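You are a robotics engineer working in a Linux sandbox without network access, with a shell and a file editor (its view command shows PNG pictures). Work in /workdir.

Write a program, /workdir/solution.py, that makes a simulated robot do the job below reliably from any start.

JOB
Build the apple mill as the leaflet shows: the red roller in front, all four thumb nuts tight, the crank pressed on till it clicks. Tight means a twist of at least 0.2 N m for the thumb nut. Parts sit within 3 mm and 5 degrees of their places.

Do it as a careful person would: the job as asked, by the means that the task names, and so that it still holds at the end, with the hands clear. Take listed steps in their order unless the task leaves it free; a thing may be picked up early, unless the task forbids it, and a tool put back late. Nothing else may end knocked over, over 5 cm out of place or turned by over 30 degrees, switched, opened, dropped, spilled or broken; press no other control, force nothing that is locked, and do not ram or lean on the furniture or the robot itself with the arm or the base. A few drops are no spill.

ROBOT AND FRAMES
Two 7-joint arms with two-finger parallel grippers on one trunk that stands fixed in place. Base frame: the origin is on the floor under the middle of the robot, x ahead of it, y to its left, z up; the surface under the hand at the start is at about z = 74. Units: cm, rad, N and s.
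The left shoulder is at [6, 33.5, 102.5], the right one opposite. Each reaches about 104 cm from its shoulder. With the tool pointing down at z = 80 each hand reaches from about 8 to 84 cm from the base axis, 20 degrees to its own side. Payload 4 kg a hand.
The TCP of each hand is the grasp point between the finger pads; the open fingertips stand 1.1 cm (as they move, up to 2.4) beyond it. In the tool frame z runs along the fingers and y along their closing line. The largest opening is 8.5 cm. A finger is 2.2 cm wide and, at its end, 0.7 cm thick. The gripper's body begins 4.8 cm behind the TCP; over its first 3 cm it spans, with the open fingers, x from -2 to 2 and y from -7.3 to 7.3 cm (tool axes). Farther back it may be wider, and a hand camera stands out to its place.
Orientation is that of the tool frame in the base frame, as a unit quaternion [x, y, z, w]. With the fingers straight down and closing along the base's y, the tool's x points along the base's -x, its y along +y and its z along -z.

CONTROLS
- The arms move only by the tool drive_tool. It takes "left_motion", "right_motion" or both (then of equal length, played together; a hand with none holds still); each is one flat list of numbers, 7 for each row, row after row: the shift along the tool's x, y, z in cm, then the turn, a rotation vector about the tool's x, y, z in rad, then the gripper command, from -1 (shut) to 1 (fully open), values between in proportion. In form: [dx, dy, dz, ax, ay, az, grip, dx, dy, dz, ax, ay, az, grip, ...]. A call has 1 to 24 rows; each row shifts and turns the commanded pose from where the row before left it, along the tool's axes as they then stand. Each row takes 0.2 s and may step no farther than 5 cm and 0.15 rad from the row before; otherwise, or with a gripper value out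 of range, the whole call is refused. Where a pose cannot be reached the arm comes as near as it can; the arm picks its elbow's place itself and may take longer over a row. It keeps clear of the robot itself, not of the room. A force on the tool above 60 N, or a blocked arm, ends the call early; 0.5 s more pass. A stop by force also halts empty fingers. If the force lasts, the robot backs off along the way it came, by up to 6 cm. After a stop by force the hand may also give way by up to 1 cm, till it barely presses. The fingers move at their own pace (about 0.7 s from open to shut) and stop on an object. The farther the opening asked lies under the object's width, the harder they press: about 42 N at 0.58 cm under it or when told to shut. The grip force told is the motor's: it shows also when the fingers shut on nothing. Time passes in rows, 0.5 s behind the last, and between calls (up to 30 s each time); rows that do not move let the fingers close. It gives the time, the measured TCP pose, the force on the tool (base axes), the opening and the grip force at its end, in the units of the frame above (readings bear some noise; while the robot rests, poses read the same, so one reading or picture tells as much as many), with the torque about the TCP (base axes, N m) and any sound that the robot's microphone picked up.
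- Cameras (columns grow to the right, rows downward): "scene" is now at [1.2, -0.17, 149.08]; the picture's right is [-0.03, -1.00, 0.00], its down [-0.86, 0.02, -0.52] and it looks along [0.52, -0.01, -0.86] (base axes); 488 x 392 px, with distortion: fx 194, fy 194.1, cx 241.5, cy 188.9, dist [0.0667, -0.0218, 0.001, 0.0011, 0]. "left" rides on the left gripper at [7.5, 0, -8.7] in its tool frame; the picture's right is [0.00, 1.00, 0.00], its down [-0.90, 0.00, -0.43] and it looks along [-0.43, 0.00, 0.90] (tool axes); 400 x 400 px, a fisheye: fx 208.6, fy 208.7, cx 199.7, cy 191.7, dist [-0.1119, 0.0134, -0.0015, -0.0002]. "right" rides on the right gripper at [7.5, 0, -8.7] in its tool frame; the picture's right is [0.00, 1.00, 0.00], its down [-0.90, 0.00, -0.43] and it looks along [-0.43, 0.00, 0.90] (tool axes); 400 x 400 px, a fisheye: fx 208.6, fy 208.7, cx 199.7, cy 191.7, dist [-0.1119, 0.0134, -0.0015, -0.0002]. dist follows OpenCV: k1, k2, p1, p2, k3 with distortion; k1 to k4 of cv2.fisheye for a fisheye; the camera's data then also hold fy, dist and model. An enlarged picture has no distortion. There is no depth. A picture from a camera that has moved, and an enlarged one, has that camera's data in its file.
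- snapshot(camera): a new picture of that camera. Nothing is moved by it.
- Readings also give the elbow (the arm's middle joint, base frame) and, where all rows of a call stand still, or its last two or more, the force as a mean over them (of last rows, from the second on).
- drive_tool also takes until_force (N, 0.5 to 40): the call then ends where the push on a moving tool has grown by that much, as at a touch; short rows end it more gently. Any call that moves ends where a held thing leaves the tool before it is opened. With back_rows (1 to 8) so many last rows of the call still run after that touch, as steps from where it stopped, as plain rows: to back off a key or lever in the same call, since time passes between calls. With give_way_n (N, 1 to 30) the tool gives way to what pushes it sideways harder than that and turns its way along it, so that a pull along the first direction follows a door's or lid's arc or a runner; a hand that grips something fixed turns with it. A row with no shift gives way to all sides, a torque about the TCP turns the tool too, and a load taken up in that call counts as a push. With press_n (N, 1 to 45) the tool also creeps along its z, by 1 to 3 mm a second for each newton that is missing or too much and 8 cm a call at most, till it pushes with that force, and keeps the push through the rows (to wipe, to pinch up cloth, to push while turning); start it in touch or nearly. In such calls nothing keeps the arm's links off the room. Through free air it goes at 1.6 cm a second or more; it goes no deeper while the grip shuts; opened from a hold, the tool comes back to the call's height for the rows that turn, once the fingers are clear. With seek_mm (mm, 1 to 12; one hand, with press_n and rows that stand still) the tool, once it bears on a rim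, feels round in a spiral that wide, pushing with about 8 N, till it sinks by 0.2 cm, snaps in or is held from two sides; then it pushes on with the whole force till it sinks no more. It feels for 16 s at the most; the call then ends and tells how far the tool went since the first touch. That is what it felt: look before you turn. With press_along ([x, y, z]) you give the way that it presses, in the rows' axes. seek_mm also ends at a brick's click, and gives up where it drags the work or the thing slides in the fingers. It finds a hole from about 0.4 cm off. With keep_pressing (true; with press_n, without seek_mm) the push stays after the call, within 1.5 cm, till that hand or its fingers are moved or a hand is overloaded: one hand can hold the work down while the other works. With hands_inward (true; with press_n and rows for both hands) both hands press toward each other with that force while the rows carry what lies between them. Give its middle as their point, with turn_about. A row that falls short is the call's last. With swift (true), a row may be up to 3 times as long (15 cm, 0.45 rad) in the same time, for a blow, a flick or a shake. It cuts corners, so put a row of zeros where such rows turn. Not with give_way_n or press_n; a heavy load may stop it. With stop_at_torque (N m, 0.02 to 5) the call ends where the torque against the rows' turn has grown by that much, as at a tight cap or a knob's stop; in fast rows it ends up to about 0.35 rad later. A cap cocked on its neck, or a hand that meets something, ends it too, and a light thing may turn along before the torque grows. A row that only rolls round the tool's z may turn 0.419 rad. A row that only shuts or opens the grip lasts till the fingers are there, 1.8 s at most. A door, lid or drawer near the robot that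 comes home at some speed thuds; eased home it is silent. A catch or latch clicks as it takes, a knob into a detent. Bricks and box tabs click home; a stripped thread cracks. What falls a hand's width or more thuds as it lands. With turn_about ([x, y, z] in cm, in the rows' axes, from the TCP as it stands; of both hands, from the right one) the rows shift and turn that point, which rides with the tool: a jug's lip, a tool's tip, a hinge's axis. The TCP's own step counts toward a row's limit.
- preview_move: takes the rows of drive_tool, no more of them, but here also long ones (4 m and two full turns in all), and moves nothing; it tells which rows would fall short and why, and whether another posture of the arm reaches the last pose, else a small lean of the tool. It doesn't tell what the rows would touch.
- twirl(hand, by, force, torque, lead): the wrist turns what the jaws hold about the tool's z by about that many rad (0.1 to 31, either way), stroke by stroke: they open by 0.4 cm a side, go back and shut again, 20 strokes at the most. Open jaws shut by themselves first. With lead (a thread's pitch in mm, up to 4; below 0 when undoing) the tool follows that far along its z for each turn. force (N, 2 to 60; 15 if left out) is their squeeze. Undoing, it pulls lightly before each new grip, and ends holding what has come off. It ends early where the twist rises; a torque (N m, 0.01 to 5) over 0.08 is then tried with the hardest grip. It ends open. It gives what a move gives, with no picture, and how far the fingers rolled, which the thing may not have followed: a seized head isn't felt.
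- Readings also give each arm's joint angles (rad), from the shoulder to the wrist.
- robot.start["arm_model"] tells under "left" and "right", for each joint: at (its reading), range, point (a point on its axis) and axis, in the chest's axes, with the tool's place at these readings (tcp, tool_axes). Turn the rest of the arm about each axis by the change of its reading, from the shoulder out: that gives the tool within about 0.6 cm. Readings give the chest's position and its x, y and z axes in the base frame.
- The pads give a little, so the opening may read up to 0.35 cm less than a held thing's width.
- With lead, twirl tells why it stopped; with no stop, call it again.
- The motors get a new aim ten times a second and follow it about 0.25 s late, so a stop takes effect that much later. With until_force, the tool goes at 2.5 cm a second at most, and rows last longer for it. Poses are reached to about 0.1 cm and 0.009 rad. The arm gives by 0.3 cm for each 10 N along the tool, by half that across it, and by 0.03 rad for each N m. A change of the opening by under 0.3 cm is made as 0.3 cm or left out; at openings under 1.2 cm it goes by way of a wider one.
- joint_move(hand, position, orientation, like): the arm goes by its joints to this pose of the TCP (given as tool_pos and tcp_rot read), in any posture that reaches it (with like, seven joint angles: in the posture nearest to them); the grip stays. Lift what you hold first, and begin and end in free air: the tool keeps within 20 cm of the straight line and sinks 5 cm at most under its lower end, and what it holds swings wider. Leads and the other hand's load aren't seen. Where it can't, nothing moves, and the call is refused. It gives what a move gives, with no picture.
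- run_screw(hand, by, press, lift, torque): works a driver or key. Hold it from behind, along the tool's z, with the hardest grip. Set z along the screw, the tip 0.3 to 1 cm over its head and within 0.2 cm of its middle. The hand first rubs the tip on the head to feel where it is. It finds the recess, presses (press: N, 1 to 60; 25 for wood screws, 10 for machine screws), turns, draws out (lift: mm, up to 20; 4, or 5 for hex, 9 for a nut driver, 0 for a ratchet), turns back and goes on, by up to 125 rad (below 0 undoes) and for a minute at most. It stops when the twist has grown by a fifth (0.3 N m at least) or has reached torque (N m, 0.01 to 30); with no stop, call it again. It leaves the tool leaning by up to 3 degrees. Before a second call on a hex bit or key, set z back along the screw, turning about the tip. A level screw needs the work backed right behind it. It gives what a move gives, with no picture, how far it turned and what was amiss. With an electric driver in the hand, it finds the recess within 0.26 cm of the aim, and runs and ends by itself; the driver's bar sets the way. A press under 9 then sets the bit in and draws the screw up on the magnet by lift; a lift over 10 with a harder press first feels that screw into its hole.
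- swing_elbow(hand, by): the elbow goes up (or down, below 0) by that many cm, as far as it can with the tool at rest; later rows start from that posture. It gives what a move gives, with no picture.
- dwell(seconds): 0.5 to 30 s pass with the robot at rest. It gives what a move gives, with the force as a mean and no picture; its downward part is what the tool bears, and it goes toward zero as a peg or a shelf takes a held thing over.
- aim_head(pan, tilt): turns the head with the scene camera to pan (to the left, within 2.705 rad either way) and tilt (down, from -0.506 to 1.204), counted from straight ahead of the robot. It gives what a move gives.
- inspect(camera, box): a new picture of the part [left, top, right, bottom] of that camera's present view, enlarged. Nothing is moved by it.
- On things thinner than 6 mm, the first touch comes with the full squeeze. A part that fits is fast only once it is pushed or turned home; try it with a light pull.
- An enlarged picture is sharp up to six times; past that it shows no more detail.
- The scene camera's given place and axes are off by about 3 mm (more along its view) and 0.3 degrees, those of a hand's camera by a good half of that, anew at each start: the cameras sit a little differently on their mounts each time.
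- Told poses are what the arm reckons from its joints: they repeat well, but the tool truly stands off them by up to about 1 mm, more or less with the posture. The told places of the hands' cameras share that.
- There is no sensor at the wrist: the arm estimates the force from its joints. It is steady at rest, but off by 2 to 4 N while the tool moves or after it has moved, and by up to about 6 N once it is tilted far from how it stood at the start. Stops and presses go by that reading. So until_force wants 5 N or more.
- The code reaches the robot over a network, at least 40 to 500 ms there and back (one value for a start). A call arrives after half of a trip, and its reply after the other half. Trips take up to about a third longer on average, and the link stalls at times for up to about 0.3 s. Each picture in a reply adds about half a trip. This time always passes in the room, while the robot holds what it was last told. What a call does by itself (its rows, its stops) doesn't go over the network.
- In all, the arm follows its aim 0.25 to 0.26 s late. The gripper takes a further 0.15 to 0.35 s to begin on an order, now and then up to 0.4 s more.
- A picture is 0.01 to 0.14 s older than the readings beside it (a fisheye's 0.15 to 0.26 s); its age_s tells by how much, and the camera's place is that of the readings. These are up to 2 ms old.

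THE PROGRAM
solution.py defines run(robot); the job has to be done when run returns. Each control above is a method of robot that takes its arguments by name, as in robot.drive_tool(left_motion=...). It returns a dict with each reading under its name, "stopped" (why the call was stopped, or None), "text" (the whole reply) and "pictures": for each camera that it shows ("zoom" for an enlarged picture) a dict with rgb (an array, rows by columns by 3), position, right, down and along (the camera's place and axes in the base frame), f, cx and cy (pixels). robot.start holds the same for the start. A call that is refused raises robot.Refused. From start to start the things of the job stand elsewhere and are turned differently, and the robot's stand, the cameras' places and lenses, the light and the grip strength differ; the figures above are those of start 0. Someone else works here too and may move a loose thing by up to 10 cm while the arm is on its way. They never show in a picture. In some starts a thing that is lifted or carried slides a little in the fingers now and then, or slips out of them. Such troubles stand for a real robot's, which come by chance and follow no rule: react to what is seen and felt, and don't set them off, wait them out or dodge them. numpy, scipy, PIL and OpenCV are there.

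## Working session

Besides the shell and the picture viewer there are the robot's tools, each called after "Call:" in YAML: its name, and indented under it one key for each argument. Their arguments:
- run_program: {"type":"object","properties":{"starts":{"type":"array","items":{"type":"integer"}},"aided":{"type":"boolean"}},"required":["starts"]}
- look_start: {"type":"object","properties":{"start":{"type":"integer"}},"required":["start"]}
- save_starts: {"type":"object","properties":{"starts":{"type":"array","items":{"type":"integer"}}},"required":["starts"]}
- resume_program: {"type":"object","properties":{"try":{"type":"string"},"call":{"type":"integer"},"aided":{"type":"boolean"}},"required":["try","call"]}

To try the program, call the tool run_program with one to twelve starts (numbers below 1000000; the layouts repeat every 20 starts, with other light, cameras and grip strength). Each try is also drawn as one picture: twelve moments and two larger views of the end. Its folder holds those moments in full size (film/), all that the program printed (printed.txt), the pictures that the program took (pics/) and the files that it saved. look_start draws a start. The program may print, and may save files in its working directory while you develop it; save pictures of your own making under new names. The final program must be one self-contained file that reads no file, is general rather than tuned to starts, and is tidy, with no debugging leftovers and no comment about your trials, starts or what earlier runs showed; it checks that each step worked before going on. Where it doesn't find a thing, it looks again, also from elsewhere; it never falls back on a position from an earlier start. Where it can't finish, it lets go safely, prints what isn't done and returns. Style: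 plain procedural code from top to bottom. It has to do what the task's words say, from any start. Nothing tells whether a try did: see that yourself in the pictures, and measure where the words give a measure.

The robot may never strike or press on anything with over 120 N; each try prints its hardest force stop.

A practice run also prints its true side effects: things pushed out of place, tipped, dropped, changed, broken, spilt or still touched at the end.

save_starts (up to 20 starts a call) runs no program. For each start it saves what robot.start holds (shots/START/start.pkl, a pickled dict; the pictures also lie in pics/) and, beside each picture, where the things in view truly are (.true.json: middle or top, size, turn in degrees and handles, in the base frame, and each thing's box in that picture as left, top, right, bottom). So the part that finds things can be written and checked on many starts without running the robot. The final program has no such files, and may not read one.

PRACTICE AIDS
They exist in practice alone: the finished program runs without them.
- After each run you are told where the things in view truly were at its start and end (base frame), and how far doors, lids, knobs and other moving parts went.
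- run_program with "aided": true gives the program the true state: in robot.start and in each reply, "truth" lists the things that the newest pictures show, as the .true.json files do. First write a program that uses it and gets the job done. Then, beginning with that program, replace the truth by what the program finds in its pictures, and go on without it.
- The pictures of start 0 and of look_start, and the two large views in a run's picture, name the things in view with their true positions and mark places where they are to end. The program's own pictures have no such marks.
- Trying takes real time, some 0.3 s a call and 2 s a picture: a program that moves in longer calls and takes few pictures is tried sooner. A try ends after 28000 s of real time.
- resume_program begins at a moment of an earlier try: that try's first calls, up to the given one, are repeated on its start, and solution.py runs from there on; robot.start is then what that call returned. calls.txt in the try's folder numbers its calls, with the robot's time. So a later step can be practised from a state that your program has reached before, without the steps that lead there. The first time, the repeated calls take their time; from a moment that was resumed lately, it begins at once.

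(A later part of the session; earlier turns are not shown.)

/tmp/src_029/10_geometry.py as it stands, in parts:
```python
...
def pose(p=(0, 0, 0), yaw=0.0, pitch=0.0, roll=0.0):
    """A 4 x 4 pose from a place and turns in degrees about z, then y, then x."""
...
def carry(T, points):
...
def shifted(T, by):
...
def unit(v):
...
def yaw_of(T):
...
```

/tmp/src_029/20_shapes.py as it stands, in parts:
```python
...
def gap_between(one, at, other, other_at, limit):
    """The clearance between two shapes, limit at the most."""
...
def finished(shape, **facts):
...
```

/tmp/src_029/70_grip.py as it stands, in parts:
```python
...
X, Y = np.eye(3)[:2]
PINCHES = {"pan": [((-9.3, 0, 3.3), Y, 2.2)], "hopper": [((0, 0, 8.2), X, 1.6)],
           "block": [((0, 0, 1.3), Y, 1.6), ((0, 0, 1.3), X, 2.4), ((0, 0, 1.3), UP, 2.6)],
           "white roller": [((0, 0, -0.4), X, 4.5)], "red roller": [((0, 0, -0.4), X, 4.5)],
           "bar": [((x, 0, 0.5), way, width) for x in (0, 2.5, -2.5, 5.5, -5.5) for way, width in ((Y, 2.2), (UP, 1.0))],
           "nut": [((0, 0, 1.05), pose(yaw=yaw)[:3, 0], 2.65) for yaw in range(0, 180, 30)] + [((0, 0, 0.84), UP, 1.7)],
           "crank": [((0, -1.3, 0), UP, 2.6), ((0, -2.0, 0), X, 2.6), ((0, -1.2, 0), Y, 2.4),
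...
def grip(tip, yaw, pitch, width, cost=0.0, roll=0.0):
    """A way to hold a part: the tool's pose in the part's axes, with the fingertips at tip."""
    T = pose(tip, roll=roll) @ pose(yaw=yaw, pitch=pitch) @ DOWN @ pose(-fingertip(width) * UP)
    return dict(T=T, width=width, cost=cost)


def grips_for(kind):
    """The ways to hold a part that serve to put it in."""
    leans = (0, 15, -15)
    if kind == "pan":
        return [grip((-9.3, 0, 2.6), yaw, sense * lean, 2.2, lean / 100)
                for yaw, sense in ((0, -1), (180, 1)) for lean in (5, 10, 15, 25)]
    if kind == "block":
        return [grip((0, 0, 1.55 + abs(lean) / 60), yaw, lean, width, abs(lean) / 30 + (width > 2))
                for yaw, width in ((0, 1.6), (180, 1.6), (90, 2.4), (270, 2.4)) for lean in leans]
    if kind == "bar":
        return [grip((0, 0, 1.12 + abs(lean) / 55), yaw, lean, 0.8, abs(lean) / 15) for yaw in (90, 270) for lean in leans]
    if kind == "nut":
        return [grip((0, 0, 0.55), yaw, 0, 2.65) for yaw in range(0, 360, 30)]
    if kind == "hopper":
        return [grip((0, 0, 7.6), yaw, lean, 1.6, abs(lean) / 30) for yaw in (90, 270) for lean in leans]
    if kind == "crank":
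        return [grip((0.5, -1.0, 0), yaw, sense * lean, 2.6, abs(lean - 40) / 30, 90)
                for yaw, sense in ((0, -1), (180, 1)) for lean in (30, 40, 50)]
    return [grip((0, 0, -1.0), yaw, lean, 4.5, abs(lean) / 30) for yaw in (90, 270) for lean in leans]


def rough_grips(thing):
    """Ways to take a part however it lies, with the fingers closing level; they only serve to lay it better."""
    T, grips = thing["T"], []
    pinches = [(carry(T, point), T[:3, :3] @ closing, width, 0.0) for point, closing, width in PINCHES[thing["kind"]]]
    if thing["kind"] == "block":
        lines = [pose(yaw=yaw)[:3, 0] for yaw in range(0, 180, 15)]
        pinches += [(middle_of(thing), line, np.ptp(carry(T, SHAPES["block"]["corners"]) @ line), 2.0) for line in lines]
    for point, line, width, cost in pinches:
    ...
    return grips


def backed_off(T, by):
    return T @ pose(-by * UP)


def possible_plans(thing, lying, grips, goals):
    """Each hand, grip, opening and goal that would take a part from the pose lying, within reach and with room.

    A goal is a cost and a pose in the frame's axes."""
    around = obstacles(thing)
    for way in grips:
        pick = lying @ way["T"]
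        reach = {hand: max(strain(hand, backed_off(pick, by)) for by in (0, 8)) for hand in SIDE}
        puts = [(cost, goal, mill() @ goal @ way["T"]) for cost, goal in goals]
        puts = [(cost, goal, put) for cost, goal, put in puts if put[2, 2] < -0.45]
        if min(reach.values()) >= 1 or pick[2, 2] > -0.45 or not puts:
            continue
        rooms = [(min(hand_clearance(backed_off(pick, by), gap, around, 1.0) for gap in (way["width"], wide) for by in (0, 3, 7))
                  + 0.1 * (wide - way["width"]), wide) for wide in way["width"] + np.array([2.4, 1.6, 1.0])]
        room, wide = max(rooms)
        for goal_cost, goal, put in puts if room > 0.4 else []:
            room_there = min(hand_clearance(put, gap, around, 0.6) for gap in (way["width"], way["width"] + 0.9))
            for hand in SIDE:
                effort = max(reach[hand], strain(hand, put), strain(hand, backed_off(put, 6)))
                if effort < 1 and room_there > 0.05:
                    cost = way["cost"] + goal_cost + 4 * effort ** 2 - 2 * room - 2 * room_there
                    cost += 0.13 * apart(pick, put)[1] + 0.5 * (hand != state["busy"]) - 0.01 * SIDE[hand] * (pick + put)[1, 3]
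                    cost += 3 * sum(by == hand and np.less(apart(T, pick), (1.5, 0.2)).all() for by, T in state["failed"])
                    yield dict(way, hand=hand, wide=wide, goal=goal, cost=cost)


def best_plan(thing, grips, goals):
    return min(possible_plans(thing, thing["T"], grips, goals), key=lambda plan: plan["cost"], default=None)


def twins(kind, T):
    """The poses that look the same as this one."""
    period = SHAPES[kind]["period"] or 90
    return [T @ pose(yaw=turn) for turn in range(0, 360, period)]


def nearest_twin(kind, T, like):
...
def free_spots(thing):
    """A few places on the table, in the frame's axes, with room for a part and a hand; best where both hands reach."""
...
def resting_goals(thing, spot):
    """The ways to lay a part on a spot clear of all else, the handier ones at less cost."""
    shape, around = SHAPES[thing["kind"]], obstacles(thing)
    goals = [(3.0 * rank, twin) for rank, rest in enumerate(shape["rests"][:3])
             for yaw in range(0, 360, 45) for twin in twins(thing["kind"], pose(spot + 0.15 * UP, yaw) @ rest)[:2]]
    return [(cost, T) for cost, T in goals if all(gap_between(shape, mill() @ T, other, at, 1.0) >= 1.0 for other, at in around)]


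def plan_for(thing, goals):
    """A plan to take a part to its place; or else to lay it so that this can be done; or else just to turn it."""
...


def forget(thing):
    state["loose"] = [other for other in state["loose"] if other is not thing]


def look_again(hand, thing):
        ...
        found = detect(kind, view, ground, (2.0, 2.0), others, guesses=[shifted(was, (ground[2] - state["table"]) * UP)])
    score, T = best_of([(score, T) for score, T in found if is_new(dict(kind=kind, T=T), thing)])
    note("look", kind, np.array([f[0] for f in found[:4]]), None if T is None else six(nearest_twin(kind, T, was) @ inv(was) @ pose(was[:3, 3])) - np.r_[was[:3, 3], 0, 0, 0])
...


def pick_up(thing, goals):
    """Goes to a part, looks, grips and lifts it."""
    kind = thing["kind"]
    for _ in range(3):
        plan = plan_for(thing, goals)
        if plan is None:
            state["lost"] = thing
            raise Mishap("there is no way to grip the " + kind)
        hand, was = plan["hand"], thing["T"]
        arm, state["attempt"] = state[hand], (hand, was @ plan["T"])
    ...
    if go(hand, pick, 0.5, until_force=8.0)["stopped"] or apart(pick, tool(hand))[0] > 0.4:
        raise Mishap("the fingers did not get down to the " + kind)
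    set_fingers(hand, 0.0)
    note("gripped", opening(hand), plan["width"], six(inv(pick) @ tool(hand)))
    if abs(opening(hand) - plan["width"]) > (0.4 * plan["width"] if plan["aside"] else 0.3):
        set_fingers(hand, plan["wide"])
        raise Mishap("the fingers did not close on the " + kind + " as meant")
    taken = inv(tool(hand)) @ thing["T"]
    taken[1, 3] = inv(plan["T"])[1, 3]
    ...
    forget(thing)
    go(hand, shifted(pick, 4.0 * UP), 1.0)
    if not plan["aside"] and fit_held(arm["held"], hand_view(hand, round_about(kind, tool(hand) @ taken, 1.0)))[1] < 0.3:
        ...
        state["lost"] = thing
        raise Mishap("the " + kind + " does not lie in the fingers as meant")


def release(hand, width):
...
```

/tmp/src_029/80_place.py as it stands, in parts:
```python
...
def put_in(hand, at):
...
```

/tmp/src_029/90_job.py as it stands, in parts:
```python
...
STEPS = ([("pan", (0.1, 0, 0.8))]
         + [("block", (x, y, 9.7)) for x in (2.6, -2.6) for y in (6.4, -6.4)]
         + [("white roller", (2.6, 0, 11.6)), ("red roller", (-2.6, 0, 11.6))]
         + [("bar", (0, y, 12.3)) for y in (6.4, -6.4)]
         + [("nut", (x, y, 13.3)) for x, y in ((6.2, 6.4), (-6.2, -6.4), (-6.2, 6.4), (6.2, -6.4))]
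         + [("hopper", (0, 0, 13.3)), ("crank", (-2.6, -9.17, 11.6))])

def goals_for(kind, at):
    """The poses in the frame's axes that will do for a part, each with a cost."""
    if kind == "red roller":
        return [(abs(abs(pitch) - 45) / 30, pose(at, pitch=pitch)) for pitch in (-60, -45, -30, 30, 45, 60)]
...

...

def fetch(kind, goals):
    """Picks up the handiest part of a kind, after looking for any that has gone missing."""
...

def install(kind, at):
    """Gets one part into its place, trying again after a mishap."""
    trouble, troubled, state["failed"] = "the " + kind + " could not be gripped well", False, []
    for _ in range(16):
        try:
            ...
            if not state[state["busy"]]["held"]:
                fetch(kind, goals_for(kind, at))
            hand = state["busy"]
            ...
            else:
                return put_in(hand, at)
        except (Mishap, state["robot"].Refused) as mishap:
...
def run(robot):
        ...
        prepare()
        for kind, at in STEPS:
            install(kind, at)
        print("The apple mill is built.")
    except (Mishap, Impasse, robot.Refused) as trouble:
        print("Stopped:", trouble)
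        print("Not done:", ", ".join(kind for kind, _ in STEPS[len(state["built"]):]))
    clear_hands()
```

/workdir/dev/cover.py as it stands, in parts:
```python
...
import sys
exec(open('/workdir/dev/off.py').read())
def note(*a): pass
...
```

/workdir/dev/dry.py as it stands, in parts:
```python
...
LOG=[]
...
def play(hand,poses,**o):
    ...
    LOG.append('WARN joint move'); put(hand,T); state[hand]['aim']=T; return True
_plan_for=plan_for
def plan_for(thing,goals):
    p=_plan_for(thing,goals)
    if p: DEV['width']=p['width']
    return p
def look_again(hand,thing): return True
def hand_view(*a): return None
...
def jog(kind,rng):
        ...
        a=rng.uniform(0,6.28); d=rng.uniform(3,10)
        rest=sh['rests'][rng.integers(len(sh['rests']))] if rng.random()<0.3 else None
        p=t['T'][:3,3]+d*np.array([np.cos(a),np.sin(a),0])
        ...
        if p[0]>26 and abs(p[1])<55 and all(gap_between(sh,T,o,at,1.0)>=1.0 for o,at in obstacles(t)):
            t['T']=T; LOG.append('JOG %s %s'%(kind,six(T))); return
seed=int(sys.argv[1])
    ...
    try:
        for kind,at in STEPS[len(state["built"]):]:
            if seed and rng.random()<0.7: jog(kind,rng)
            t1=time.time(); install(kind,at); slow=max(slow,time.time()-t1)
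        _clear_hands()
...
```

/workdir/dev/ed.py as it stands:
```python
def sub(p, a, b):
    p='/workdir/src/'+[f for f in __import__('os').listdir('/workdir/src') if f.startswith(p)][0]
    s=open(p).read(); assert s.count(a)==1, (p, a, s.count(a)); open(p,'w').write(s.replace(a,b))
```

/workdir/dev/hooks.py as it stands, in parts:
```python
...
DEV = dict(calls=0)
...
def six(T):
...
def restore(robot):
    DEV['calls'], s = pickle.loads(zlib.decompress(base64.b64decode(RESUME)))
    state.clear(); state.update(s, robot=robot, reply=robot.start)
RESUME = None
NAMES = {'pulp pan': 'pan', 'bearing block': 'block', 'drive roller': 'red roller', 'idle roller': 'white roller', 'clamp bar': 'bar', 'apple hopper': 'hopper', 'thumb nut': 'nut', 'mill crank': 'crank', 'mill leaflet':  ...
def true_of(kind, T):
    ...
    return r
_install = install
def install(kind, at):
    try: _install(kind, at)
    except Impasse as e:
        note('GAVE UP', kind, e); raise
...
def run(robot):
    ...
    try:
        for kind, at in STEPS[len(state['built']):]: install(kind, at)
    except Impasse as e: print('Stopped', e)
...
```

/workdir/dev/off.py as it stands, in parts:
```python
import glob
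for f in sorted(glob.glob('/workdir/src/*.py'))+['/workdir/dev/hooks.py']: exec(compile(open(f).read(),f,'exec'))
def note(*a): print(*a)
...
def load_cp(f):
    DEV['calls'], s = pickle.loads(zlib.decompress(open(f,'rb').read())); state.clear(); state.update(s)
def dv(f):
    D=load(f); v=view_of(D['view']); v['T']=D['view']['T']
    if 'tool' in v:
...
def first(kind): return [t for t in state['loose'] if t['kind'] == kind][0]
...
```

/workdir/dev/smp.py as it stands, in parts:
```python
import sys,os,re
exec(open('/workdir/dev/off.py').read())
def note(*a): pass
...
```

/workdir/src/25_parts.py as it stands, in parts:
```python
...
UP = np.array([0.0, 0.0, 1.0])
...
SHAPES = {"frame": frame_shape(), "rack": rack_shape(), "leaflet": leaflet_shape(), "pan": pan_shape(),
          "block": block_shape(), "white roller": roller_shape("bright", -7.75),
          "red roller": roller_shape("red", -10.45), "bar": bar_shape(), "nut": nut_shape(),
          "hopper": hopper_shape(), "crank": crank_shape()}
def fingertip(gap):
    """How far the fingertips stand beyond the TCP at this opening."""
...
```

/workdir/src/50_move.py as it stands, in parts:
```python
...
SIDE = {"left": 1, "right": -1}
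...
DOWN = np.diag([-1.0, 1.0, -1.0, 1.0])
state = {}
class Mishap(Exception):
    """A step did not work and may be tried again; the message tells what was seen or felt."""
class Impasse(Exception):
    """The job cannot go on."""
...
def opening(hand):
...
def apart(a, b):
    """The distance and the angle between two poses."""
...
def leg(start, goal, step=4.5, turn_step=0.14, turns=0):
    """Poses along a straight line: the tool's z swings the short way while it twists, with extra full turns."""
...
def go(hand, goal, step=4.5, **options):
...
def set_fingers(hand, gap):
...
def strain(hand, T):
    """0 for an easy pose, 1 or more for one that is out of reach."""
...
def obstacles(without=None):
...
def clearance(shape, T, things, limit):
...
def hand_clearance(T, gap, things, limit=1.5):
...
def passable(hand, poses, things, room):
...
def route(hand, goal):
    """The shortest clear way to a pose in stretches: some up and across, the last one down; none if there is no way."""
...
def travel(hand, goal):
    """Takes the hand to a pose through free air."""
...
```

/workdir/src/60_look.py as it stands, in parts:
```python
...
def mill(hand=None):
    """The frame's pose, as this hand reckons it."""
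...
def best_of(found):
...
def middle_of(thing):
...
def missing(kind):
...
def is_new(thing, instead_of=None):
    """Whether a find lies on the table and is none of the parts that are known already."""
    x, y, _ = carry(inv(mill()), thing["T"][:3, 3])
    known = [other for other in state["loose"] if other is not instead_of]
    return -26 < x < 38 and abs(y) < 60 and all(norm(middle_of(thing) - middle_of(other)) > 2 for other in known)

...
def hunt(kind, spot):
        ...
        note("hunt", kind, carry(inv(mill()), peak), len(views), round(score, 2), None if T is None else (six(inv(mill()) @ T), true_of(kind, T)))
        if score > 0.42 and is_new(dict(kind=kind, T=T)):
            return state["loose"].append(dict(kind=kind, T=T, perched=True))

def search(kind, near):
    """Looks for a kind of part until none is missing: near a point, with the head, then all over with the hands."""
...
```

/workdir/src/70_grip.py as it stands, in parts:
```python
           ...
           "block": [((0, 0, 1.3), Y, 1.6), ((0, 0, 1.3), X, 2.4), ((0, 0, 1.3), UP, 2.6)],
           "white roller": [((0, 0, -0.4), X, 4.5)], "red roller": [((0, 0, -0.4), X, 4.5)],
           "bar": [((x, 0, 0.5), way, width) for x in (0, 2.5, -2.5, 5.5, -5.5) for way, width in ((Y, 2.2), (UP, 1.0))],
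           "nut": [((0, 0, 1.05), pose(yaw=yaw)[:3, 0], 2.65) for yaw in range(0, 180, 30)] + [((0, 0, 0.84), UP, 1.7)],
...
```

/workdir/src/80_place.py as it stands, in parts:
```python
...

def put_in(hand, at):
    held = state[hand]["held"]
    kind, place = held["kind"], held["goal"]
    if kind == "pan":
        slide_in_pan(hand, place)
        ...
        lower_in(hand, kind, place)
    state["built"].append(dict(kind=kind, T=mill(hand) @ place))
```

```bash
cd /workdir; cat > /tmp/a.py <<'E'
import sys; sys.path.insert(0,'/workdir/dev')
from ed import sub
sub('60','''    known = [other for other in state["loose"] if other is not instead_of]
''','''    known = [other for other in state["built"] + state["loose"]
             if other is not instead_of and (other["kind"] == thing["kind"] or not thing.get("perched"))]
''')
sub('60','''        if score > 0.42 and is_new(dict(kind=kind, T=T)):
            return state["loose"].append(dict(kind=kind, T=T, perched=True))''','''        thing = dict(kind=kind, T=T, perched=True)
        if score > 0.42 and is_new(thing):
            return state["loose"].append(thing)''')
sub('70','is_new(dict(kind=kind, T=T), thing)','is_new(dict(thing, T=T), thing)')
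s=open('/workdir/src/70_grip.py').read()
a=s.index('def rough_grips'); b=s.index('def best_plan')
s=s[:a]+'''def backed_off(T, by):
    return T @ pose(-by * UP)


def room_to_pick(pick, width, around):
    """The opening that serves best to reach round a part, with the room that it leaves the hand."""
    return max((min(hand_clearance(backed_off(pick, by), gap, around, 1.0) for gap in (width, wide) for by in (0, 3, 7))
                + 0.1 * (wide - width), wide) for wide in width + np.array([2.4, 1.6, 1.0]))


def way_out(thing, pick, width, around):
    """A shift that frees a gripped part: straight up, or else back along the fingers; none if neither is clear."""
    shape = SHAPES[thing["kind"]]
    least = clearance(shape, thing["T"], around, 0.0) - 0.15
    for way in (UP, -pick[:3, 2]):
        if all(hand_clearance(shifted(pick, by * way), width, around, 0.2) > 0.1
               and clearance(shape, shifted(thing["T"], by * way), around, 0.0) > least for by in (0.7, 1.5, 2.7, 4)):
            return 4 * way
    return None


def rough_grips(thing):
    """Ways to take a part however it lies; they only serve to lay it better."""
    T, around, grips = thing["T"], obstacles(thing), []
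    pinches = [(carry(T, point), T[:3, :3] @ closing, width, 0.0) for point, closing, width in PINCHES[thing["kind"]]]
    if thing["kind"] == "block":
        lines = [pose(yaw=yaw)[:3, 0] for yaw in range(0, 180, 20)]
        pinches += [(middle_of(thing), line, np.ptp(carry(T, SHAPES["block"]["corners"]) @ line), 2.0) for line in lines]
    for (point, line, width, cost), sense, lean in product(pinches, (1, -1), range(-50, 51, 10)):
        yaw, slope = np.degrees([np.arctan2(-sense * line[0], sense * line[1]), np.arcsin(sense * line[2])])
        turn = pose(yaw=yaw, roll=slope) @ pose(pitch=lean) @ DOWN
        for side, depth in product((0, 0.6, -0.6), (0.6, -0.1)) if abs(slope) < 35 else ():
            tip = point + turn[:3, :3] @ (side, 0, depth)
            tip[2] = max(tip[2], state["table"] + 0.25 + np.abs(turn[2, :2]) @ (1.1, width / 2 + 1))
            pick = shifted(backed_off(turn, fingertip(width)), tip)
            if hand_clearance(pick, width + 1.0, around, 0.3) > 0.15 and room_to_pick(pick, width, around)[0] > 0.4:
                out = way_out(thing, pick, width, around)
                if out is not None and (tip - point) @ turn[:3, 2] > -0.4:
                    extra = abs(lean) / 60 + abs(slope) / 30 + 2 * abs(side) + 2 * (0.6 - depth)
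                    grips.append(dict(T=inv(T) @ pick, width=width, cost=cost + extra, out=out))
                    break
    return grips


def possible_plans(thing, lying, grips, goals):
    """Each hand, grip, opening and goal that would take a part from the pose lying, within reach and with room.

    A goal is a cost and a pose in the frame's axes."""
    around = obstacles(thing)
    for way in grips:
        pick = lying @ way["T"]
        reach = {hand: max(strain(hand, backed_off(pick, by)) for by in (0, 8)) for hand in way.get("hands", SIDE)}
        puts = [(cost, goal, mill() @ goal @ way["T"]) for cost, goal in goals]
        puts = [(cost, goal, put) for cost, goal, put in puts if put[2, 2] < -0.45]
        if min(reach.values()) >= 1 or pick[2, 2] > -0.45 or not puts:
            continue
        room, wide = room_to_pick(pick, way["width"], around)
        for goal_cost, goal, put in puts if room > 0.4 else []:
            room_there = min(hand_clearance(put, gap, around, 0.6) for gap in (way["width"], way["width"] + 0.9))
            for hand in reach:
                effort = max(reach[hand], strain(hand, put), strain(hand, backed_off(put, 6)))
                if effort < 1 and room_there > 0.05:
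                    cost = way["cost"] + goal_cost + 4 * effort ** 2 - 2 * room - 2 * room_there
                    cost += 0.13 * apart(pick, put)[1] + 0.5 * (hand != state["busy"]) - 0.01 * SIDE[hand] * (pick + put)[1, 3]
                    cost += 3 * sum(by == hand and np.less(apart(T, pick), (1.5, 0.2)).all() for by, T in state["failed"])
                    yield dict(way, hand=hand, wide=wide, goal=goal, cost=cost)


'''+s[b:]
open('/workdir/src/70_grip.py','w').write(s)
sub('70','''    return dict(T=T, width=width, cost=cost)''','''    return dict(T=T, width=width, cost=cost, out=4 * UP)''')
sub('70','''        return [grip((0.5, -1.0, 0), yaw, sense * lean, 2.6, abs(lean - 40) / 30, 90)
''','''        return [dict(grip((0.5, -1.0, 0), yaw, sense * lean, 2.6, abs(lean - 40) / 30, 90), hands=["right"])
''')
sub('70','go(hand, shifted(pick, 4.0 * UP), 1.0)','go(hand, shifted(pick, plan["out"]), 1.0)')
sub('70','''PINCHES = {"pan": [((-9.3, 0, 3.3), Y, 2.2)], "hopper": [((0, 0, 8.2), X, 1.6)],
''','''PINCHES = {"pan": [((-9.3, 0, 3.5), Y, 2.2), ((-9.3, 0, 3.9), UP, 1.4)],
           "hopper": [((0, 0, 8.4), X, 1.6)] + [((0, y, 0.18), X, 6.0) for y in (6.8, -6.8)],
''')
E
python3 /tmp/a.py; grep -h "plan crank" runs/02[79]_start*/log.txt | awk '{print $4,$5}' | sed 's/\[.*//' | sort | uniq -c; export OMP_NUM_THREADS=1 OPENBLAS_NUM_THREADS=1; CP=runs/029_start45/cp_151_block.bin; (for z in gap ledge; do echo $z; timeout 280 python3 -u dev/cover.py $CP block $z 12; done > /tmp/c1.txt 2>&1 & for z in rack pan; do echo $z; timeout 280 python3 -u dev/cover.py $CP block $z 12; done > /tmp/c2.txt 2>&1; wait); paste /tmp/c1.txt /tmp/c2.txt
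```

```text
      1 left 
     28 right 
     20 right aside
gap	rack
[-3.39 11.52  0.8 ] NONE  43s	[-0.7  23.22  1.88] NONE  34s
[-6.59 11.46  0.8 ] NONE  47s	[-2.88 30.89  1.77] ok left 7.0  24s
[ 6.05 11.01  1.2 ] ok left 4.7  41s	[-0.77 18.29  1.87] NONE  36s
[ 2.77 11.55  1.2 ] ok left 0.6  9s	[-1.59 19.77  1.86] NONE  35s
[-0.93 11.32  1.29] ok right -0.2  13s	[-0.9  26.58  1.88] NONE  31s
[-2.31 11.72  1.3 ] ok right 1.2  8s	[-1.   19.06  1.87] NONE  35s
[ 2.68 12.11  1.29] ok left -2.3  11s	[-1.98 30.81  1.88] ok left 6.3  22s
[ 7.64 12.39  0.8 ] ok left 2.8  34s	[-1.77 21.79  1.86] NONE  32s
[ 8.05 13.46  0.8 ] ok left 1.8  10s	pan
[-3.45 11.84  0.8 ] NONE  44s	[-2.04  2.54  1.82] NONE  51s
ledge	[-5.52  0.25  1.82] NONE  44s
[-5.34  9.43  1.6 ] ok left 2.3  31s	[-4.22  2.81  2.31] NONE  44s
[ 0.29 -9.13  2.09] ok right 0.4  10s	[ 4.74 -0.68  2.32] NONE  45s
[1.68 9.63 1.6 ] ok left 1.8  35s	[-4.73  1.17  2.22] NONE  47s
[-5.56 -9.67  2.09] ok right -1.4  13s	[1.04 2.99 2.31] ok left 0.4  8s
[-5.12  9.55  2.  ] ok left 3.2  32s	[0.08 2.51 1.82] ok left 2.5  35s
[ 5.88 -9.22  2.11] ok right 6.9  41s	
[ 6.61 -9.57  2.  ] ok right 6.3  48s	
[2.25 8.9  2.  ] ok left 7.5  30s	
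[ 8.99 -9.66  1.6 ] ok right 6.0  36s	
```

```bash
cd /workdir; cat > /tmp/a.py <<'E'
import sys; sys.path.insert(0,'/workdir/dev')
from ed import sub
s=open('/workdir/src/70_grip.py').read()
a=s.index('def plan_for'); b=s.index('def forget')
s=s[:a]+'''def plan_aside(thing):
    """A plan to lay a part on a free spot so that it can be taken to its place from there; or else just to turn it."""
    rough, grips, goals = rough_grips(thing), grips_for(thing["kind"]), goals_for(thing["kind"])
    wishes = (lambda T: any(possible_plans(thing, T, grips, goals)), lambda T: apart(T, thing["T"])[1] > 1.2)
    for wish, spot in product(wishes, free_spots(thing)) if rough else ():
        plan = best_plan(thing, rough, [(cost, T) for cost, T in resting_goals(thing, spot) if wish(mill() @ T)])
        if plan:
            return dict(plan, aside=True)
    return None


def plan_to_place(thing):
    plan = best_plan(thing, grips_for(thing["kind"]), goals_for(thing["kind"]))
    return dict(plan, aside=False) if plan else None


'''+s[b:]
open('/workdir/src/70_grip.py','w').write(s)
sub('70','''    goals = [(3.0 * rank, twin) for rank, rest in enumerate(shape["rests"][:3])
''','''    goals = [(3.0 * rank, twin) for rank, rest in enumerate((shape["rests"] + shape.get("tipped", []))[:3])
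''')
sub('70','''def pick_up(thing, goals):
    """Goes to a part, looks, grips and lifts it."""
    kind = thing["kind"]
    for _ in range(3):
        plan = plan_for(thing, goals)
        if plan is None:
            state["lost"] = thing
            raise Mishap("there is no way to grip the " + kind)
''','''def pick_up(thing, to_place=True):
    """Goes to a part, looks, grips and lifts it; tells whether there was a way to grip it."""
    kind = thing["kind"]
    for _ in range(3):
        plan = (plan_to_place(thing) if to_place else None) or plan_aside(thing)
        if plan is None:
            return False
''')
sub('70','''        raise Mishap("the fingers did not get down to the " + kind)
''','''        state["lost"] = thing if len(state["failed"]) > 1 else None
        raise Mishap("the fingers did not get down to the " + kind)
''')
sub('70','''        set_fingers(hand, plan["wide"])
        raise''','''        set_fingers(hand, plan["wide"])
        state["lost"] = thing if len(state["failed"]) > 1 else None
        raise''')
sub('70','''        raise Mishap("the " + kind + " does not lie in the fingers as meant")
''','''        raise Mishap("the " + kind + " does not lie in the fingers as meant")
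    return True
''')
sub('80','''def put_in(hand, at):
    held = state[hand]["held"]
    kind, place = held["kind"], held["goal"]
''','''def put_in(hand, kind, at):
    place = state[hand]["held"]["goal"]
''')
sub('80','T=mill(hand) @ place))','T=mill(hand) @ place, step=(kind, at)))')
sub('90','''def goals_for(kind, at):
    """The poses in the frame's axes that will do for a part, each with a cost."""
''','''def steps_left():
    return [step for step in STEPS if all(thing["step"] != step for thing in state["built"])]


def goals_for(kind):
    """The poses in the frame's axes that will do for the next part of a kind, each with a cost."""
    at = next(at for other, at in steps_left() if other == kind)
''')
s=open('/workdir/src/90_job.py').read()
a=s.index('def fetch'); b=s.index('def install')
s=s[:a]+'''def make_room(thing):
    """Picks up what keeps the hands from a part: the pan if the part has fallen into it, or else its nearest neighbour."""
    state["lost"] = thing
    for pan in [other for other in state["built"] if other["kind"] == "pan"]:
        inside = inv(pan["T"]) @ thing["T"]
        if np.all(np.abs(inside[:3, 3]) < (6.5, 4.8, 4.0)) and len(state["built"]) < 5:
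            forget(thing)
            state["built"].remove(pan)
            state["loose"].append(dict(pan, perched=True))
            if pick_up(state["loose"][-1], to_place=False):
                state["lost"] = dict(thing, T=mill() @ state[state["busy"]]["held"]["goal"] @ inside)
                return
    gaps = [(-gap_between(SHAPES[thing["kind"]], thing["T"], SHAPES[other["kind"]], other["T"], 7.0), other)
            for other in state["loose"] if other is not thing]
    closeness, neighbour = best_of(gaps)
    if neighbour is None or closeness < -6.0 or not pick_up(neighbour, to_place=False):
        raise Mishap("there is no way to grip the " + thing["kind"])


def fetch(kind):
    """Picks up the handiest part of a kind, after looking for any that has gone missing."""
    lost, state["lost"] = state["lost"], None
    if lost:
        forget(lost)
        search(lost["kind"], middle_of(lost))
    if not any(thing["kind"] == kind for thing in state["loose"]):
        search(kind, mill()[:3, 3])
    things = [thing for thing in state["loose"] if thing["kind"] == kind]
    if not things:
        raise Impasse("no " + kind + " is in sight")
    things = [thing for thing in things if thing.get("perched")] or things
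    plans = [plan_to_place(thing) for thing in things] if len(things) > 1 else [None]
    thing = things[int(np.argmin([plan["cost"] if plan else np.inf for plan in plans]))]
    if not pick_up(thing):
        make_room(thing)


'''+s[b:]
open('/workdir/src/90_job.py','w').write(s)
sub('90','fetch(kind, goals_for(kind, at))','fetch(kind)')
sub('90','return put_in(hand, at)','return put_in(hand, kind, at)')
sub('90','for _ in range(16):','for _ in range(24):')
sub('90','''        for kind, at in STEPS:
            install(kind, at)
''','''        while steps_left():
            install(*steps_left()[0])
''')
sub('90','STEPS[len(state["built"]):]','steps_left()')
s=open('/workdir/dev/hooks.py').read()
s=s.replace("        for kind, at in STEPS[len(state['built']):]: install(kind, at)","        while steps_left(): install(*steps_left()[0])")
s=s.replace("    state.clear(); state.update(s, robot=robot, reply=robot.start)\n","    state.clear(); state.update(s, robot=robot, reply=robot.start)\n    for t, step in zip(state['built'], STEPS): t.setdefault('step', step)\n")
open('/workdir/dev/hooks.py','w').write(s)
s=open('/workdir/dev/off.py').read()
s=s.replace("state.clear(); state.update(s)\n","state.clear(); state.update(s)\n    for t, step in zip(state['built'], STEPS): t.setdefault('step', step)\n")
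open('/workdir/dev/off.py','w').write(s)
E
python3 /tmp/a.py; cat > dev/cover.py <<'E'
# how many awkward places can be gripped: python3 dev/cover.py cp kind zone n
import sys
exec(open('/workdir/dev/off.py').read())
def note(*a): pass
def sample(kind,zone,rng):
    sh=SHAPES[kind]
    while True:
        x,y,z=dict(pan=(rng.uniform(-6,6),rng.uniform(-4.4,4.4),1.02),freepan=(rng.uniform(-6,6),rng.uniform(-4.4,4.4),.22),rack=(rng.uniform(-7,5),rng.uniform(14,31),0.57),
                   gap=(rng.uniform(-9,9),rng.uniform(10,13.6),0),ledge=(rng.uniform(-9,9),rng.choice([-1,1])*rng.uniform(7.7,10),0.8),
                   near=(rng.uniform(-14,14),rng.uniform(-15,36),0))[zone]
        T=(first('pan')['T'] if zone=='freepan' else mill())@pose((x,y,z),rng.uniform(0,360))@sh['rests'][rng.integers(len(sh['rests']))]
        if min(gap_between(sh,shifted(T,.1*UP),o,a,3) for o,a in obstacles())>0 and (zone!='near' or min(gap_between(sh,T,o,a,3) for o,a in obstacles())<2.0): return T
if __name__=='__main__':
    f,kind,zone,n=sys.argv[1:5]; rng=np.random.default_rng(1); out=[]
    for i in range(int(n)):
        load_cp(f); state.update(failed=[])
        if zone=='freepan':
            pan=dict(state['built'].pop(0),perched=True); state['loose'].append(pan); p=plan_aside(pan); pan['T']=mill()@shifted(p['goal'],-.15*UP)
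            if i==0: print('pan to',six(p['goal']),six(p['T']),p['hand'])
        forget(first(kind)); T=sample(kind,zone,rng); t=dict(kind=kind,T=T,perched=True); state['loose'].append(t)
        t0=time.time(); d=''
        p=plan_to_place(t) or plan_aside(t)
        while not p and zone not in('pan','freepan'):
            c,nb=best_of([(-gap_between(SHAPES[kind],T,SHAPES[o['kind']],o['T'],7.0),o) for o in state['loose'] if o is not t])
            if c<-6: break
            q=plan_aside(nb); d+=' moved %s %s'%(nb['kind'],bool(q))
            if not q: break
            nb['T']=mill()@shifted(q['goal'],-.15*UP); p=plan_to_place(t) or plan_aside(t)
        print(carry(inv(first('pan')['T'] if zone=='freepan' else mill()),middle_of(t)),'ok %s %.1f'%(p['hand'],p['cost']) if p else 'NONE',d,'%.0fs'%(time.time()-t0),flush=True)
E
export OMP_NUM_THREADS=1 OPENBLAS_NUM_THREADS=1; CP=runs/029_start45/cp_151_block.bin; (for z in gap rack; do echo $z; timeout 280 python3 -u dev/cover.py $CP block $z 10; done > /tmp/c1.txt 2>&1 & for z in freepan; do echo $z; timeout 560 python3 -u dev/cover.py $CP block $z 16; done > /tmp/c2.txt 2>&1; wait); cat /tmp/c1.txt /tmp/c2.txt
```

```text
gap
[ 5.9  11.47  1.3 ] ok left -1.9  1s
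[ 5.58 11.23  1.3 ] ok left -0.8  13s
[ 2.97 11.64  1.3 ] ok right 9.3  11s
[ 8.49 12.79  1.3 ] ok left 3.3  12s
[-2.13 11.81  0.8 ] ok left 5.8  10s
[ 6.29 12.18  1.2 ] ok left 5.4  15s
[ 5.25 12.17  1.2 ] ok left 3.8  8s
[-4.01 11.98  0.8 ] ok left 2.3  moved red roller True 18s
[-5.44 11.72  1.2 ] ok left 5.5  moved red roller True 25s
[-6.53 12.    1.3 ] ok right -0.9  moved red roller True 9s
rack
[-0.26 20.59  1.77] ok left 5.5  9s
[ 4.59 30.87  1.87] ok left 8.9  12s
[-1.55 24.22  1.77] NONE  moved red roller False 4s
[ 0.15 30.9   1.86] ok left 0.7  8s
[-1.59 19.77  1.86] ok right 3.7  moved red roller True 14s
[-0.86 27.12  1.88] NONE  moved white roller True moved red roller False 12s
[-1.98 30.81  1.88] ok left 6.3  9s
[-0.84 26.8   1.77] NONE  moved white roller True moved red roller False 12s
[-0.44 20.24  1.86] ok left -2.4  moved white roller True 22s
[-1.41 22.93  1.88] NONE  moved red roller False 4s
freepan
pan to [ -2.    46.     0.15  -0.    -0.   -90.  ] [ -9.91   0.     5.17  -0.   159.98   0.  ] left
[-4.39 -0.85  1.52] NONE  6s
[4.08 0.08 1.53] NONE  8s
[ 4.52 -0.24  1.02] NONE  3s
[ 4.74 -0.68  1.53] NONE  7s
[ 3.91 -2.95  1.52] NONE  3s
[ 1.85 -0.61  1.52] ok left -1.4  1s
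[-2.59 -1.64  1.52] NONE  8s
[-3.75 -0.94  1.42] ok left 7.4  7s
[ 3.1  -1.24  1.02] NONE  3s
[-4.47 -2.45  1.42] NONE  2s
[0.49 2.41 1.42] ok left 5.3  9s
[-4.58 -1.23  1.52] ok left 0.1  5s
[-4.12 -1.01  1.53] NONE  7s
[ 3.04 -1.43  1.52] ok left -1.2  8s
[1.58 1.03 1.42] ok left 5.0  14s
[-1.81  2.24  1.02] ok left 6.8  7s
```

```bash
cd /workdir; cat > /tmp/a.py <<'E'
import sys; sys.path.insert(0,'/workdir/dev')
from ed import sub
sub('70','''           "white roller": [((0, 0, -0.4), X, 4.5)], "red roller": [((0, 0, -0.4), X, 4.5)],
''','''           "white roller": [((0, y, -0.4), X, 4.5) for y in (0, 3.2, -3.2)],
           "red roller": [((0, y, -0.4), X, 4.5) for y in (0, 3.2, -3.2)],
''')
s=open('/workdir/src/90_job.py').read()
a=s.index('def make_room'); b=s.index('def fetch')
s=s[:a]+'''def empty_pan(pan, thing):
    """Takes the pan out again and tips a part that has fallen into it onto a free spot."""
    forget(thing)
    state["built"].remove(pan)
    state["loose"].append(dict(pan, perched=True))
    if not pick_up(state["loose"][-1]):
        raise Mishap("there is no way to take out the pan")
    hand = state["busy"]
    held, ways = state[hand]["held"], []
    for spot, yaw in product(free_spots(pan), range(0, 360, 30)):
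        tips = [pose(spot, yaw, pitch) @ pose((-6.5, 0, -2.5)) for pitch in range(0, 133, 6)]
        tips = [shifted(T, (1.0 - carry(T, SHAPES["pan"]["corners"])[:, 2].min()) * UP) for T in tips]
        poses = [mill() @ T @ inv(held["T"]) for T in tips]
        if passable(hand, poses, obstacles(), 1.0) and route(hand, poses[0]):
            ways.append((-max(strain(hand, T) for T in poses), (poses, spot)))
    if ways:
        poses, spot = best_of(ways)[1]
        state["lost"] = dict(thing, T=mill() @ pose(spot))
        travel(hand, poses[0])
        play(hand, poses + poses[-1:] * 5 + leg(poses[-1], shifted(poses[-1], 5 * UP), 1.0))
        play(hand, [shifted(T, 5 * UP) for T in poses[::-1]])


def make_room(thing):
    """Picks up what keeps the hands from a part: the pan if the part has fallen into it, or else its nearest neighbour."""
    state["lost"] = thing
    for pan in [other for other in state["built"] if other["kind"] == "pan" and thing["kind"] == "block"]:
        if np.all(np.abs(carry(inv(pan["T"]), middle_of(thing))) < (6.5, 4.8, 4.0)):
            return empty_pan(pan, thing)
    gaps = [(-gap_between(SHAPES[thing["kind"]], thing["T"], SHAPES[other["kind"]], other["T"], 7.0), other)
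            for other in state["loose"] if other is not thing]
    closeness, neighbour = best_of(gaps)
    if neighbour is None or closeness < -6.0 or not pick_up(neighbour, to_place=False):
        raise Mishap("there is no way to grip the " + thing["kind"])


'''+s[b:]
open('/workdir/src/90_job.py','w').write(s)
sub('80','''def put_in(hand, kind, at):
    place = state[hand]["held"]["goal"]
''','''def put_in(hand):
    held = state[hand]["held"]
    kind, place, at = held["kind"], held["goal"], next_place(held["kind"])
''')
sub('90','''def goals_for(kind):
    """The poses in the frame's axes that will do for the next part of a kind, each with a cost."""
    at = next(at for other, at in steps_left() if other == kind)
''','''def next_place(kind):
    return next(at for other, at in steps_left() if other == kind)


def goals_for(kind):
    """The poses in the frame's axes that will do for the next part of a kind, each with a cost."""
    at = next_place(kind)
''')
sub('90','return put_in(hand, kind, at)','return put_in(hand)')
sub('90','''def install(kind, at):
    """Gets one part into its place, trying again after a mishap."""
    trouble, troubled, state["failed"] = "the " + kind + " could not be gripped well", False, []
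''','''def install_next():
    """Gets the next part into its place, trying again after a mishap."""
    trouble, troubled, state["failed"] = "a part could not be gripped well", False, []
''')
sub('90','fetch(kind)\n','fetch(steps_left()[0][0])\n')
sub('90','install(*steps_left()[0])','install_next()')
s=open('/workdir/dev/hooks.py').read()
s=s.replace("install(*steps_left()[0])","install_next()")
s=s.replace("""_install = install
def install(kind, at):
    try: _install(kind, at)
""","""_install = install_next
def install_next():
    kind = steps_left()[0][0]
    try: _install()
""")
open('/workdir/dev/hooks.py','w').write(s)
s=open('/workdir/dev/dry.py').read()
s=s.replace('''_plan_for=plan_for
def plan_for(thing,goals):
    p=_plan_for(thing,goals)
    if p: DEV['width']=p['width']
    return p
''','''_best_plan=best_plan
def best_plan(*a):
    p=_best_plan(*a)
    if p: DEV['width']=p['width']
    return p
''')
s=s.replace('''        for kind,at in STEPS[len(state["built"]):]:
''','''        while steps_left():
            kind=steps_left()[0][0]
''').replace("install(kind,at)","install_next()")
s=s.replace("rest=sh['rests'][rng.integers(len(sh['rests']))] if rng.random()<0.3 else None","rs=sh['rests']+sh.get('tipped',[]); rest=rs[rng.integers(len(rs))] if rng.random()<float(os.environ.get('TIP',0.3)) else None")
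s=s.replace("t['T']=T; LOG","t['T']=T; t['perched']=bool(os.environ.get('TIP')) and rest is not None; LOG")
open('/workdir/dev/dry.py','w').write(s)
E
python3 /tmp/a.py; grep -n "fetch(" src/*; export OMP_NUM_THREADS=1 OPENBLAS_NUM_THREADS=1; (TIP=1 timeout 560 python3 -u dev/dry.py 1 runs/029_start4[01234]/cp_*ready.bin > /tmp/c1.txt 2>&1 & TIP=1 timeout 560 python3 -u dev/dry.py 2 runs/029_start3?/cp_*ready.bin > /tmp/c2.txt 2>&1; wait); cat /tmp/c1.txt /tmp/c2.txt | cut -c1-170
```

```text
src/90_job.py:95:def fetch(kind):
src/90_job.py:122:                fetch(steps_left()[0][0])
029_start40 1 ok cpu 161 max 42 asides 8
029_start41 1 FAIL bar a part could not be gripped well cpu 247 max 28 asides 27
      gripped 1.0 1.0 [ 0. -0.  0. -0. -0.  0.]
      plan bar left aside [   5.5     1.8     0.5    -0.01  127.27 -127.27] 3.4 -0.5
      gripped 1.0 1.0 [-0. -0.  0. -0. -0. -0.]
      plan bar left aside [   5.5     1.8     0.5    -0.   -127.28  127.28] 3.4 -0.5
      gripped 1.0 1.0 [ 0. -0.  0. -0. -0.  0.]
      plan bar left aside [   5.5     1.8     0.5    -0.01  127.27 -127.27] 3.4 -0.5
      gripped 1.0 1.0 [-0. -0.  0. -0. -0. -0.]
      plan bar left aside [   5.5     1.8     0.5    -0.   -127.28  127.28] 3.4 -0.5
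      gripped 1.0 1.0 [ 0. -0.  0. -0. -0.  0.]
      plan bar left aside [   5.5     1.8     0.5    -0.01  127.27 -127.27] 3.4 -0.5
      gripped 1.0 1.0 [-0. -0.  0. -0. -0. -0.]
      GAVE UP bar a part could not be gripped well
/workdir/src/70_grip.py:71: RuntimeWarning: invalid value encountered in arcsin
  yaw, slope = np.degrees([np.arctan2(-sense * line[0], sense * line[1]), np.arcsin(sense * line[2])])
029_start42 1 FAIL hopper there is no way to grip the hopper cpu 113 max 36 asides 7
      MISHAP there is no way to grip the hopper
      WARN search
      MISHAP there is no way to grip the hopper
      WARN search
      MISHAP there is no way to grip the hopper
      WARN search
      MISHAP there is no way to grip the hopper
      WARN search
      MISHAP there is no way to grip the hopper
      WARN search
      MISHAP there is no way to grip the hopper
      GAVE UP hopper there is no way to grip the hopper
029_start31 2 FAIL bar a part could not be gripped well cpu 391 max 30 asides 26
      gripped 1.0 1.0 [-0.  0.  0.  0. -0.  0.]
      plan bar right aside [-2.5  1.8  0.5 90.   0.   0. ] 3.4 -0.3
      gripped 1.0 1.0 [ 0.  0. -0. -0.  0. -0.]
      plan bar right aside [ 5.5  1.8  0.5 90.  -0.  -0. ] 3.4 -0.3
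      gripped 1.0 1.0 [-0.  0.  0. -0. -0. -0.]
      plan bar right aside [   2.5     1.8     0.5    -0.01 -127.28  127.28] 3.4 -0.3
      gripped 1.0 1.0 [-0.  0.  0. -0. -0. -0.]
      plan bar right aside [-5.5  1.8  0.5 90.   0.   0. ] 3.4 -0.3
      gripped 1.0 1.0 [-0.  0.  0.  0. -0.  0.]
      plan bar right aside [-2.5  1.8  0.5 90.   0.   0. ] 3.4 -0.3
      gripped 1.0 1.0 [ 0.  0. -0. -0.  0. -0.]
      GAVE UP bar a part could not be gripped well
```

```bash
cd /workdir; cat runs/0[12]*_start*/log.txt | grep -o "the [a-z ]* slipped out" | sort | uniq -c; echo; cat runs/0[12]*_start*/log.txt | grep -o "CHECKPOINT.*" | sort | uniq -c; grep -A14 -E "(hopper|pan|bar) slipped" runs/0[12]*_start*/log.txt | grep -E "slipped|found" | cut -c1-150 | head -40
```

```text
      7 the bar slipped out
      8 the block slipped out
      6 the crank slipped out
      2 the hopper slipped out
      1 the nut slipped out
      1 the pan slipped out

     74 CHECKPOINT bar
    168 CHECKPOINT block
     31 CHECKPOINT crank
     35 CHECKPOINT hopper
    143 CHECKPOINT nut
     43 CHECKPOINT pan
     48 CHECKPOINT ready
     39 CHECKPOINT red roller
     39 CHECKPOINT white roller
runs/020_start1/log.txt:[239|456] MISHAP the bar slipped out of the fingers
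runs/020_start1/log.txt-[243|461] found bar 0.95 [ 45.49 -24.67  73.96   0.    -0.     3.09]
runs/020_start6/log.txt:[218|406] MISHAP the bar slipped out of the fingers
runs/020_start6/log.txt-[221|410] found bar 0.97 [ 71.4  -14.34  73.91  -0.     0.    49.77]
runs/020_start6/log.txt:[229|425] MISHAP the bar slipped out of the fingers
runs/020_start6/log.txt-[232|429] found bar 0.96 [ 71.31 -14.33  73.91   0.     0.    55.03]
runs/020_start6/log.txt-[247|453] found bar 0.65 [ 61.48 -14.41  73.91   0.     0.    53.5 ]
runs/026_start0/log.txt:[273|483] MISHAP the bar slipped out of the fingers
runs/026_start0/log.txt-[278|490] found bar 0.93 [ 62.34 -20.21  73.94  -0.    -0.    -4.21]
runs/026_start13/log.txt:[251|530] MISHAP the bar slipped out of the fingers
runs/026_start13/log.txt-[256|538] found bar 0.91 [ 52.8  -30.14  74.04   0.     0.    -0.36]
runs/026_start5/log.txt:[295|552] MISHAP the bar slipped out of the fingers
runs/026_start5/log.txt-[300|559] found bar 0.93 [ 61.76 -31.09  74.05  -0.     0.   167.39]
runs/027_start27/log.txt:[83|193] MISHAP the pan slipped out of the fingers
runs/027_start27/log.txt-[88|201] found pan 0.93 [  48.69   32.98   74.      0.     -0.   -141.81]
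runs/027_start27/log.txt:[511|1845] MISHAP the hopper slipped out of the fingers
runs/027_start27/log.txt-[515|1851] found hopper 0.5 [ 56.68 -45.8   74.    -0.    -0.   154.1 ]
runs/029_start31/log.txt:[384|749] MISHAP the bar slipped out of the fingers
runs/029_start31/log.txt-[388|755] found bar 0.94 [ 53.91 -18.84  74.04   0.    -0.     9.  ]
runs/029_start41/log.txt:[537|1768] MISHAP the hopper slipped out of the fingers
runs/029_start41/log.txt-[541|1774] found hopper 0.65 [ 58.22 -41.09  74.07  -0.    -0.    86.73]
```

```bash
cd /workdir; cat > /tmp/a.py <<'E'
import sys; sys.path.insert(0,'/workdir/dev')
from ed import sub
sub('70','''           "hopper": [((0, 0, 8.4), X, 1.6)] + [((0, y, 0.18), X, 6.0) for y in (6.8, -6.8)],
''','''           "hopper": [((0, 0, 8.4), X, 1.6), ((0, 6.8, 0.18), X, 6.0), ((0, -6.8, 0.18), X, 6.0)]
           + [((x, 7.1 * side, 8.2), unit((0, side, -0.285)), 0.2) for x in (4.5, -4.5) for side in (1, -1)],
''')
sub('70','''np.arcsin(sense * line[2])])''','''np.arctan2(sense * line[2], norm(line[:2]))])''')
sub('70','''            if hand_clearance(pick, width + 1.0, around, 0.3) > 0.15 and room_to_pick(pick, width, around)[0] > 0.4:
''','''            if hand_clearance(pick, width + 1.0, obstacles(), 0.3) > 0.15 and room_to_pick(pick, width, around)[0] > 0.4:
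''')
sub('70','''    """The ways to lay a part on a spot clear of all else, the handier ones at less cost."""
    shape, around = SHAPES[thing["kind"]], obstacles(thing)
    goals = [(3.0 * rank, twin) for rank, rest in enumerate((shape["rests"] + shape.get("tipped", []))[:3])
''','''    """The ways to lay a part on a spot clear of all else, or to lean it so that it topples; the handier ones at less cost."""
    shape, around = SHAPES[thing["kind"]], obstacles(thing)
    goals = [(3.0 * rank, twin) for rank, rest in enumerate((shape["rests"] + shape.get("tipped", []))[:3])
''')
sub('70','''    wishes = (lambda T: any(possible_plans(thing, T, grips, goals)), lambda T: apart(T, thing["T"])[1] > 1.2)
''','''    upright = thing["T"][2, 2]
    wishes = (lambda T: any(possible_plans(thing, T, grips, goals)),
              lambda T: apart(T, thing["T"])[1] > 1.2 if upright > 0.9 or thing["kind"] == "crank" else T[2, 2] > upright + 0.25)
''')
sub('70','> (0.4 * plan["width"] if plan["aside"] else 0.3)','> max(0.4 * plan["width"] * plan["aside"], 0.3)')
sub('50','opening(hand) < held["width"] / 2)','opening(hand) < held["width"] / 2 - 0.15)')
sub('25','''    return finished(s, colour="bright", level=1.0, period=180, rests=[pose()], tipped=[pose((0, 0.5, 1.1), roll=90)])''',
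'''    tipped = [pose((0, 0, 0.85), roll=50), pose((0, 0, 7.05), pitch=70), pose((0, 0.5, 1.1), roll=90)]
    return finished(s, colour="bright", level=1.0, period=180, rests=[pose()], tipped=tipped)''')
E
python3 /tmp/a.py; cat > dev/chain.py <<'E'
# how a part in each odd pose gets righted: python3 dev/chain.py cp kind
import sys
exec(open('/workdir/dev/off.py').read())
def note(*a): pass
f=sys.argv[1]; rng=np.random.default_rng(int(sys.argv[2]))
for kind in sys.argv[3:]:
    kind=kind.replace('_',' '); sh=SHAPES[kind]
    rests=sh['rests'][1:]+[r for r in sh.get('tipped',[]) if kind!='bar' or abs(r[2,2])<.1]+([pose((0,0,2.03),pitch=7.9,roll=180)] if kind=='bar' else [])
    for rest in rests:
      for rep in range(2):
        load_cp(f); state.update(failed=[]); t=first(kind); t0=time.time()
        for _ in range(200):
            T=pose(np.r_[t['T'][:2,3]+rng.normal(0,3,2),state['table']],rng.uniform(0,360))@rest
            if all(gap_between(sh,T,o,a,1)>=1 for o,a in obstacles(t)): break
        t['T']=T; out=[]
        for n in range(5):
            if plan_to_place(t): out.append('PLACE'); break
            p=plan_aside(t)
            if not p: out.append('NONE'); break
            t['T']=mill()@shifted(p['goal'],-.15*UP); out.append('%s w%.1f ->%.0f'%(p['hand'],p['width'],np.degrees(np.arccos(np.clip(t['T'][2,2],-1,1)))))
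            if kind=='bar' and t['T'][2,2]>.2: t['T']=pose(np.r_[t['T'][:2,3],state['table']],yaw_of(t['T']))
        print(kind,six(rest)[3:],'|',', '.join(out),'%.0fs'%(time.time()-t0),flush=True)
E
export OMP_NUM_THREADS=1 OPENBLAS_NUM_THREADS=1; (timeout 560 python3 -u dev/chain.py runs/029_start45/cp_093_ready.bin 1 bar pan block > /tmp/c1.txt 2>&1 & timeout 560 python3 -u dev/chain.py runs/029_start37/cp_464_nut.bin 1 hopper crank > /tmp/c2.txt 2>&1; wait); cat /tmp/c1.txt /tmp/c2.txt | cut -c1-170
```

```text
bar [90.  0.  0.] | NONE 5s
bar [90.  0.  0.] | NONE 5s
bar [179.57   0.   -12.4 ] | NONE 7s
bar [179.57   0.   -12.4 ] | NONE 7s
pan [ 0. 90.  0.] | left w2.2 ->0, PLACE 3s
pan [ 0. 90.  0.] | left w2.2 ->0, PLACE 2s
pan [90.  0.  0.] | NONE 1s
pan [90.  0.  0.] | NONE 1s
pan [180.   0.   0.] | left w2.2 ->90, left w2.2 ->0, PLACE 4s
pan [180.   0.   0.] | NONE 1s
block [90.  0.  0.] | NONE 19s
block [90.  0.  0.] | right w2.4 ->0, PLACE 11s
block [ 0. 90.  0.] | NONE 14s
block [ 0. 90.  0.] | left w1.6 ->0, PLACE 13s
block [180.   0.   0.] | left w1.6 ->90, left w1.6 ->0, PLACE 30s
block [180.   0.   0.] | left w1.6 ->90, left w1.6 ->0, PLACE 30s
hopper [91.  0.  0.] | right w1.6 ->0, PLACE 4s
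hopper [91.  0.  0.] | right w1.6 ->0, PLACE 5s
hopper [ 0.  69.6  0. ] | right w0.2 ->0, PLACE 7s
hopper [ 0.  69.6  0. ] | right w0.2 ->0, PLACE 6s
hopper [180.   0.   0.] | right w6.0 ->91, right w1.6 ->0, PLACE 12s
hopper [180.   0.   0.] | right w6.0 ->91, right w1.6 ->0, PLACE 13s
crank [0.  2.9 0. ] | left w2.4 ->3, left w1.9 ->90, PLACE 6s
crank [0.  2.9 0. ] | right w1.9 ->90, left w2.6 ->90, PLACE 9s
crank [179.94   0.    -4.55] | right w2.6 ->90, left w1.9 ->90, PLACE 7s
crank [179.94   0.    -4.55] | left w2.6 ->90, PLACE 3s
```

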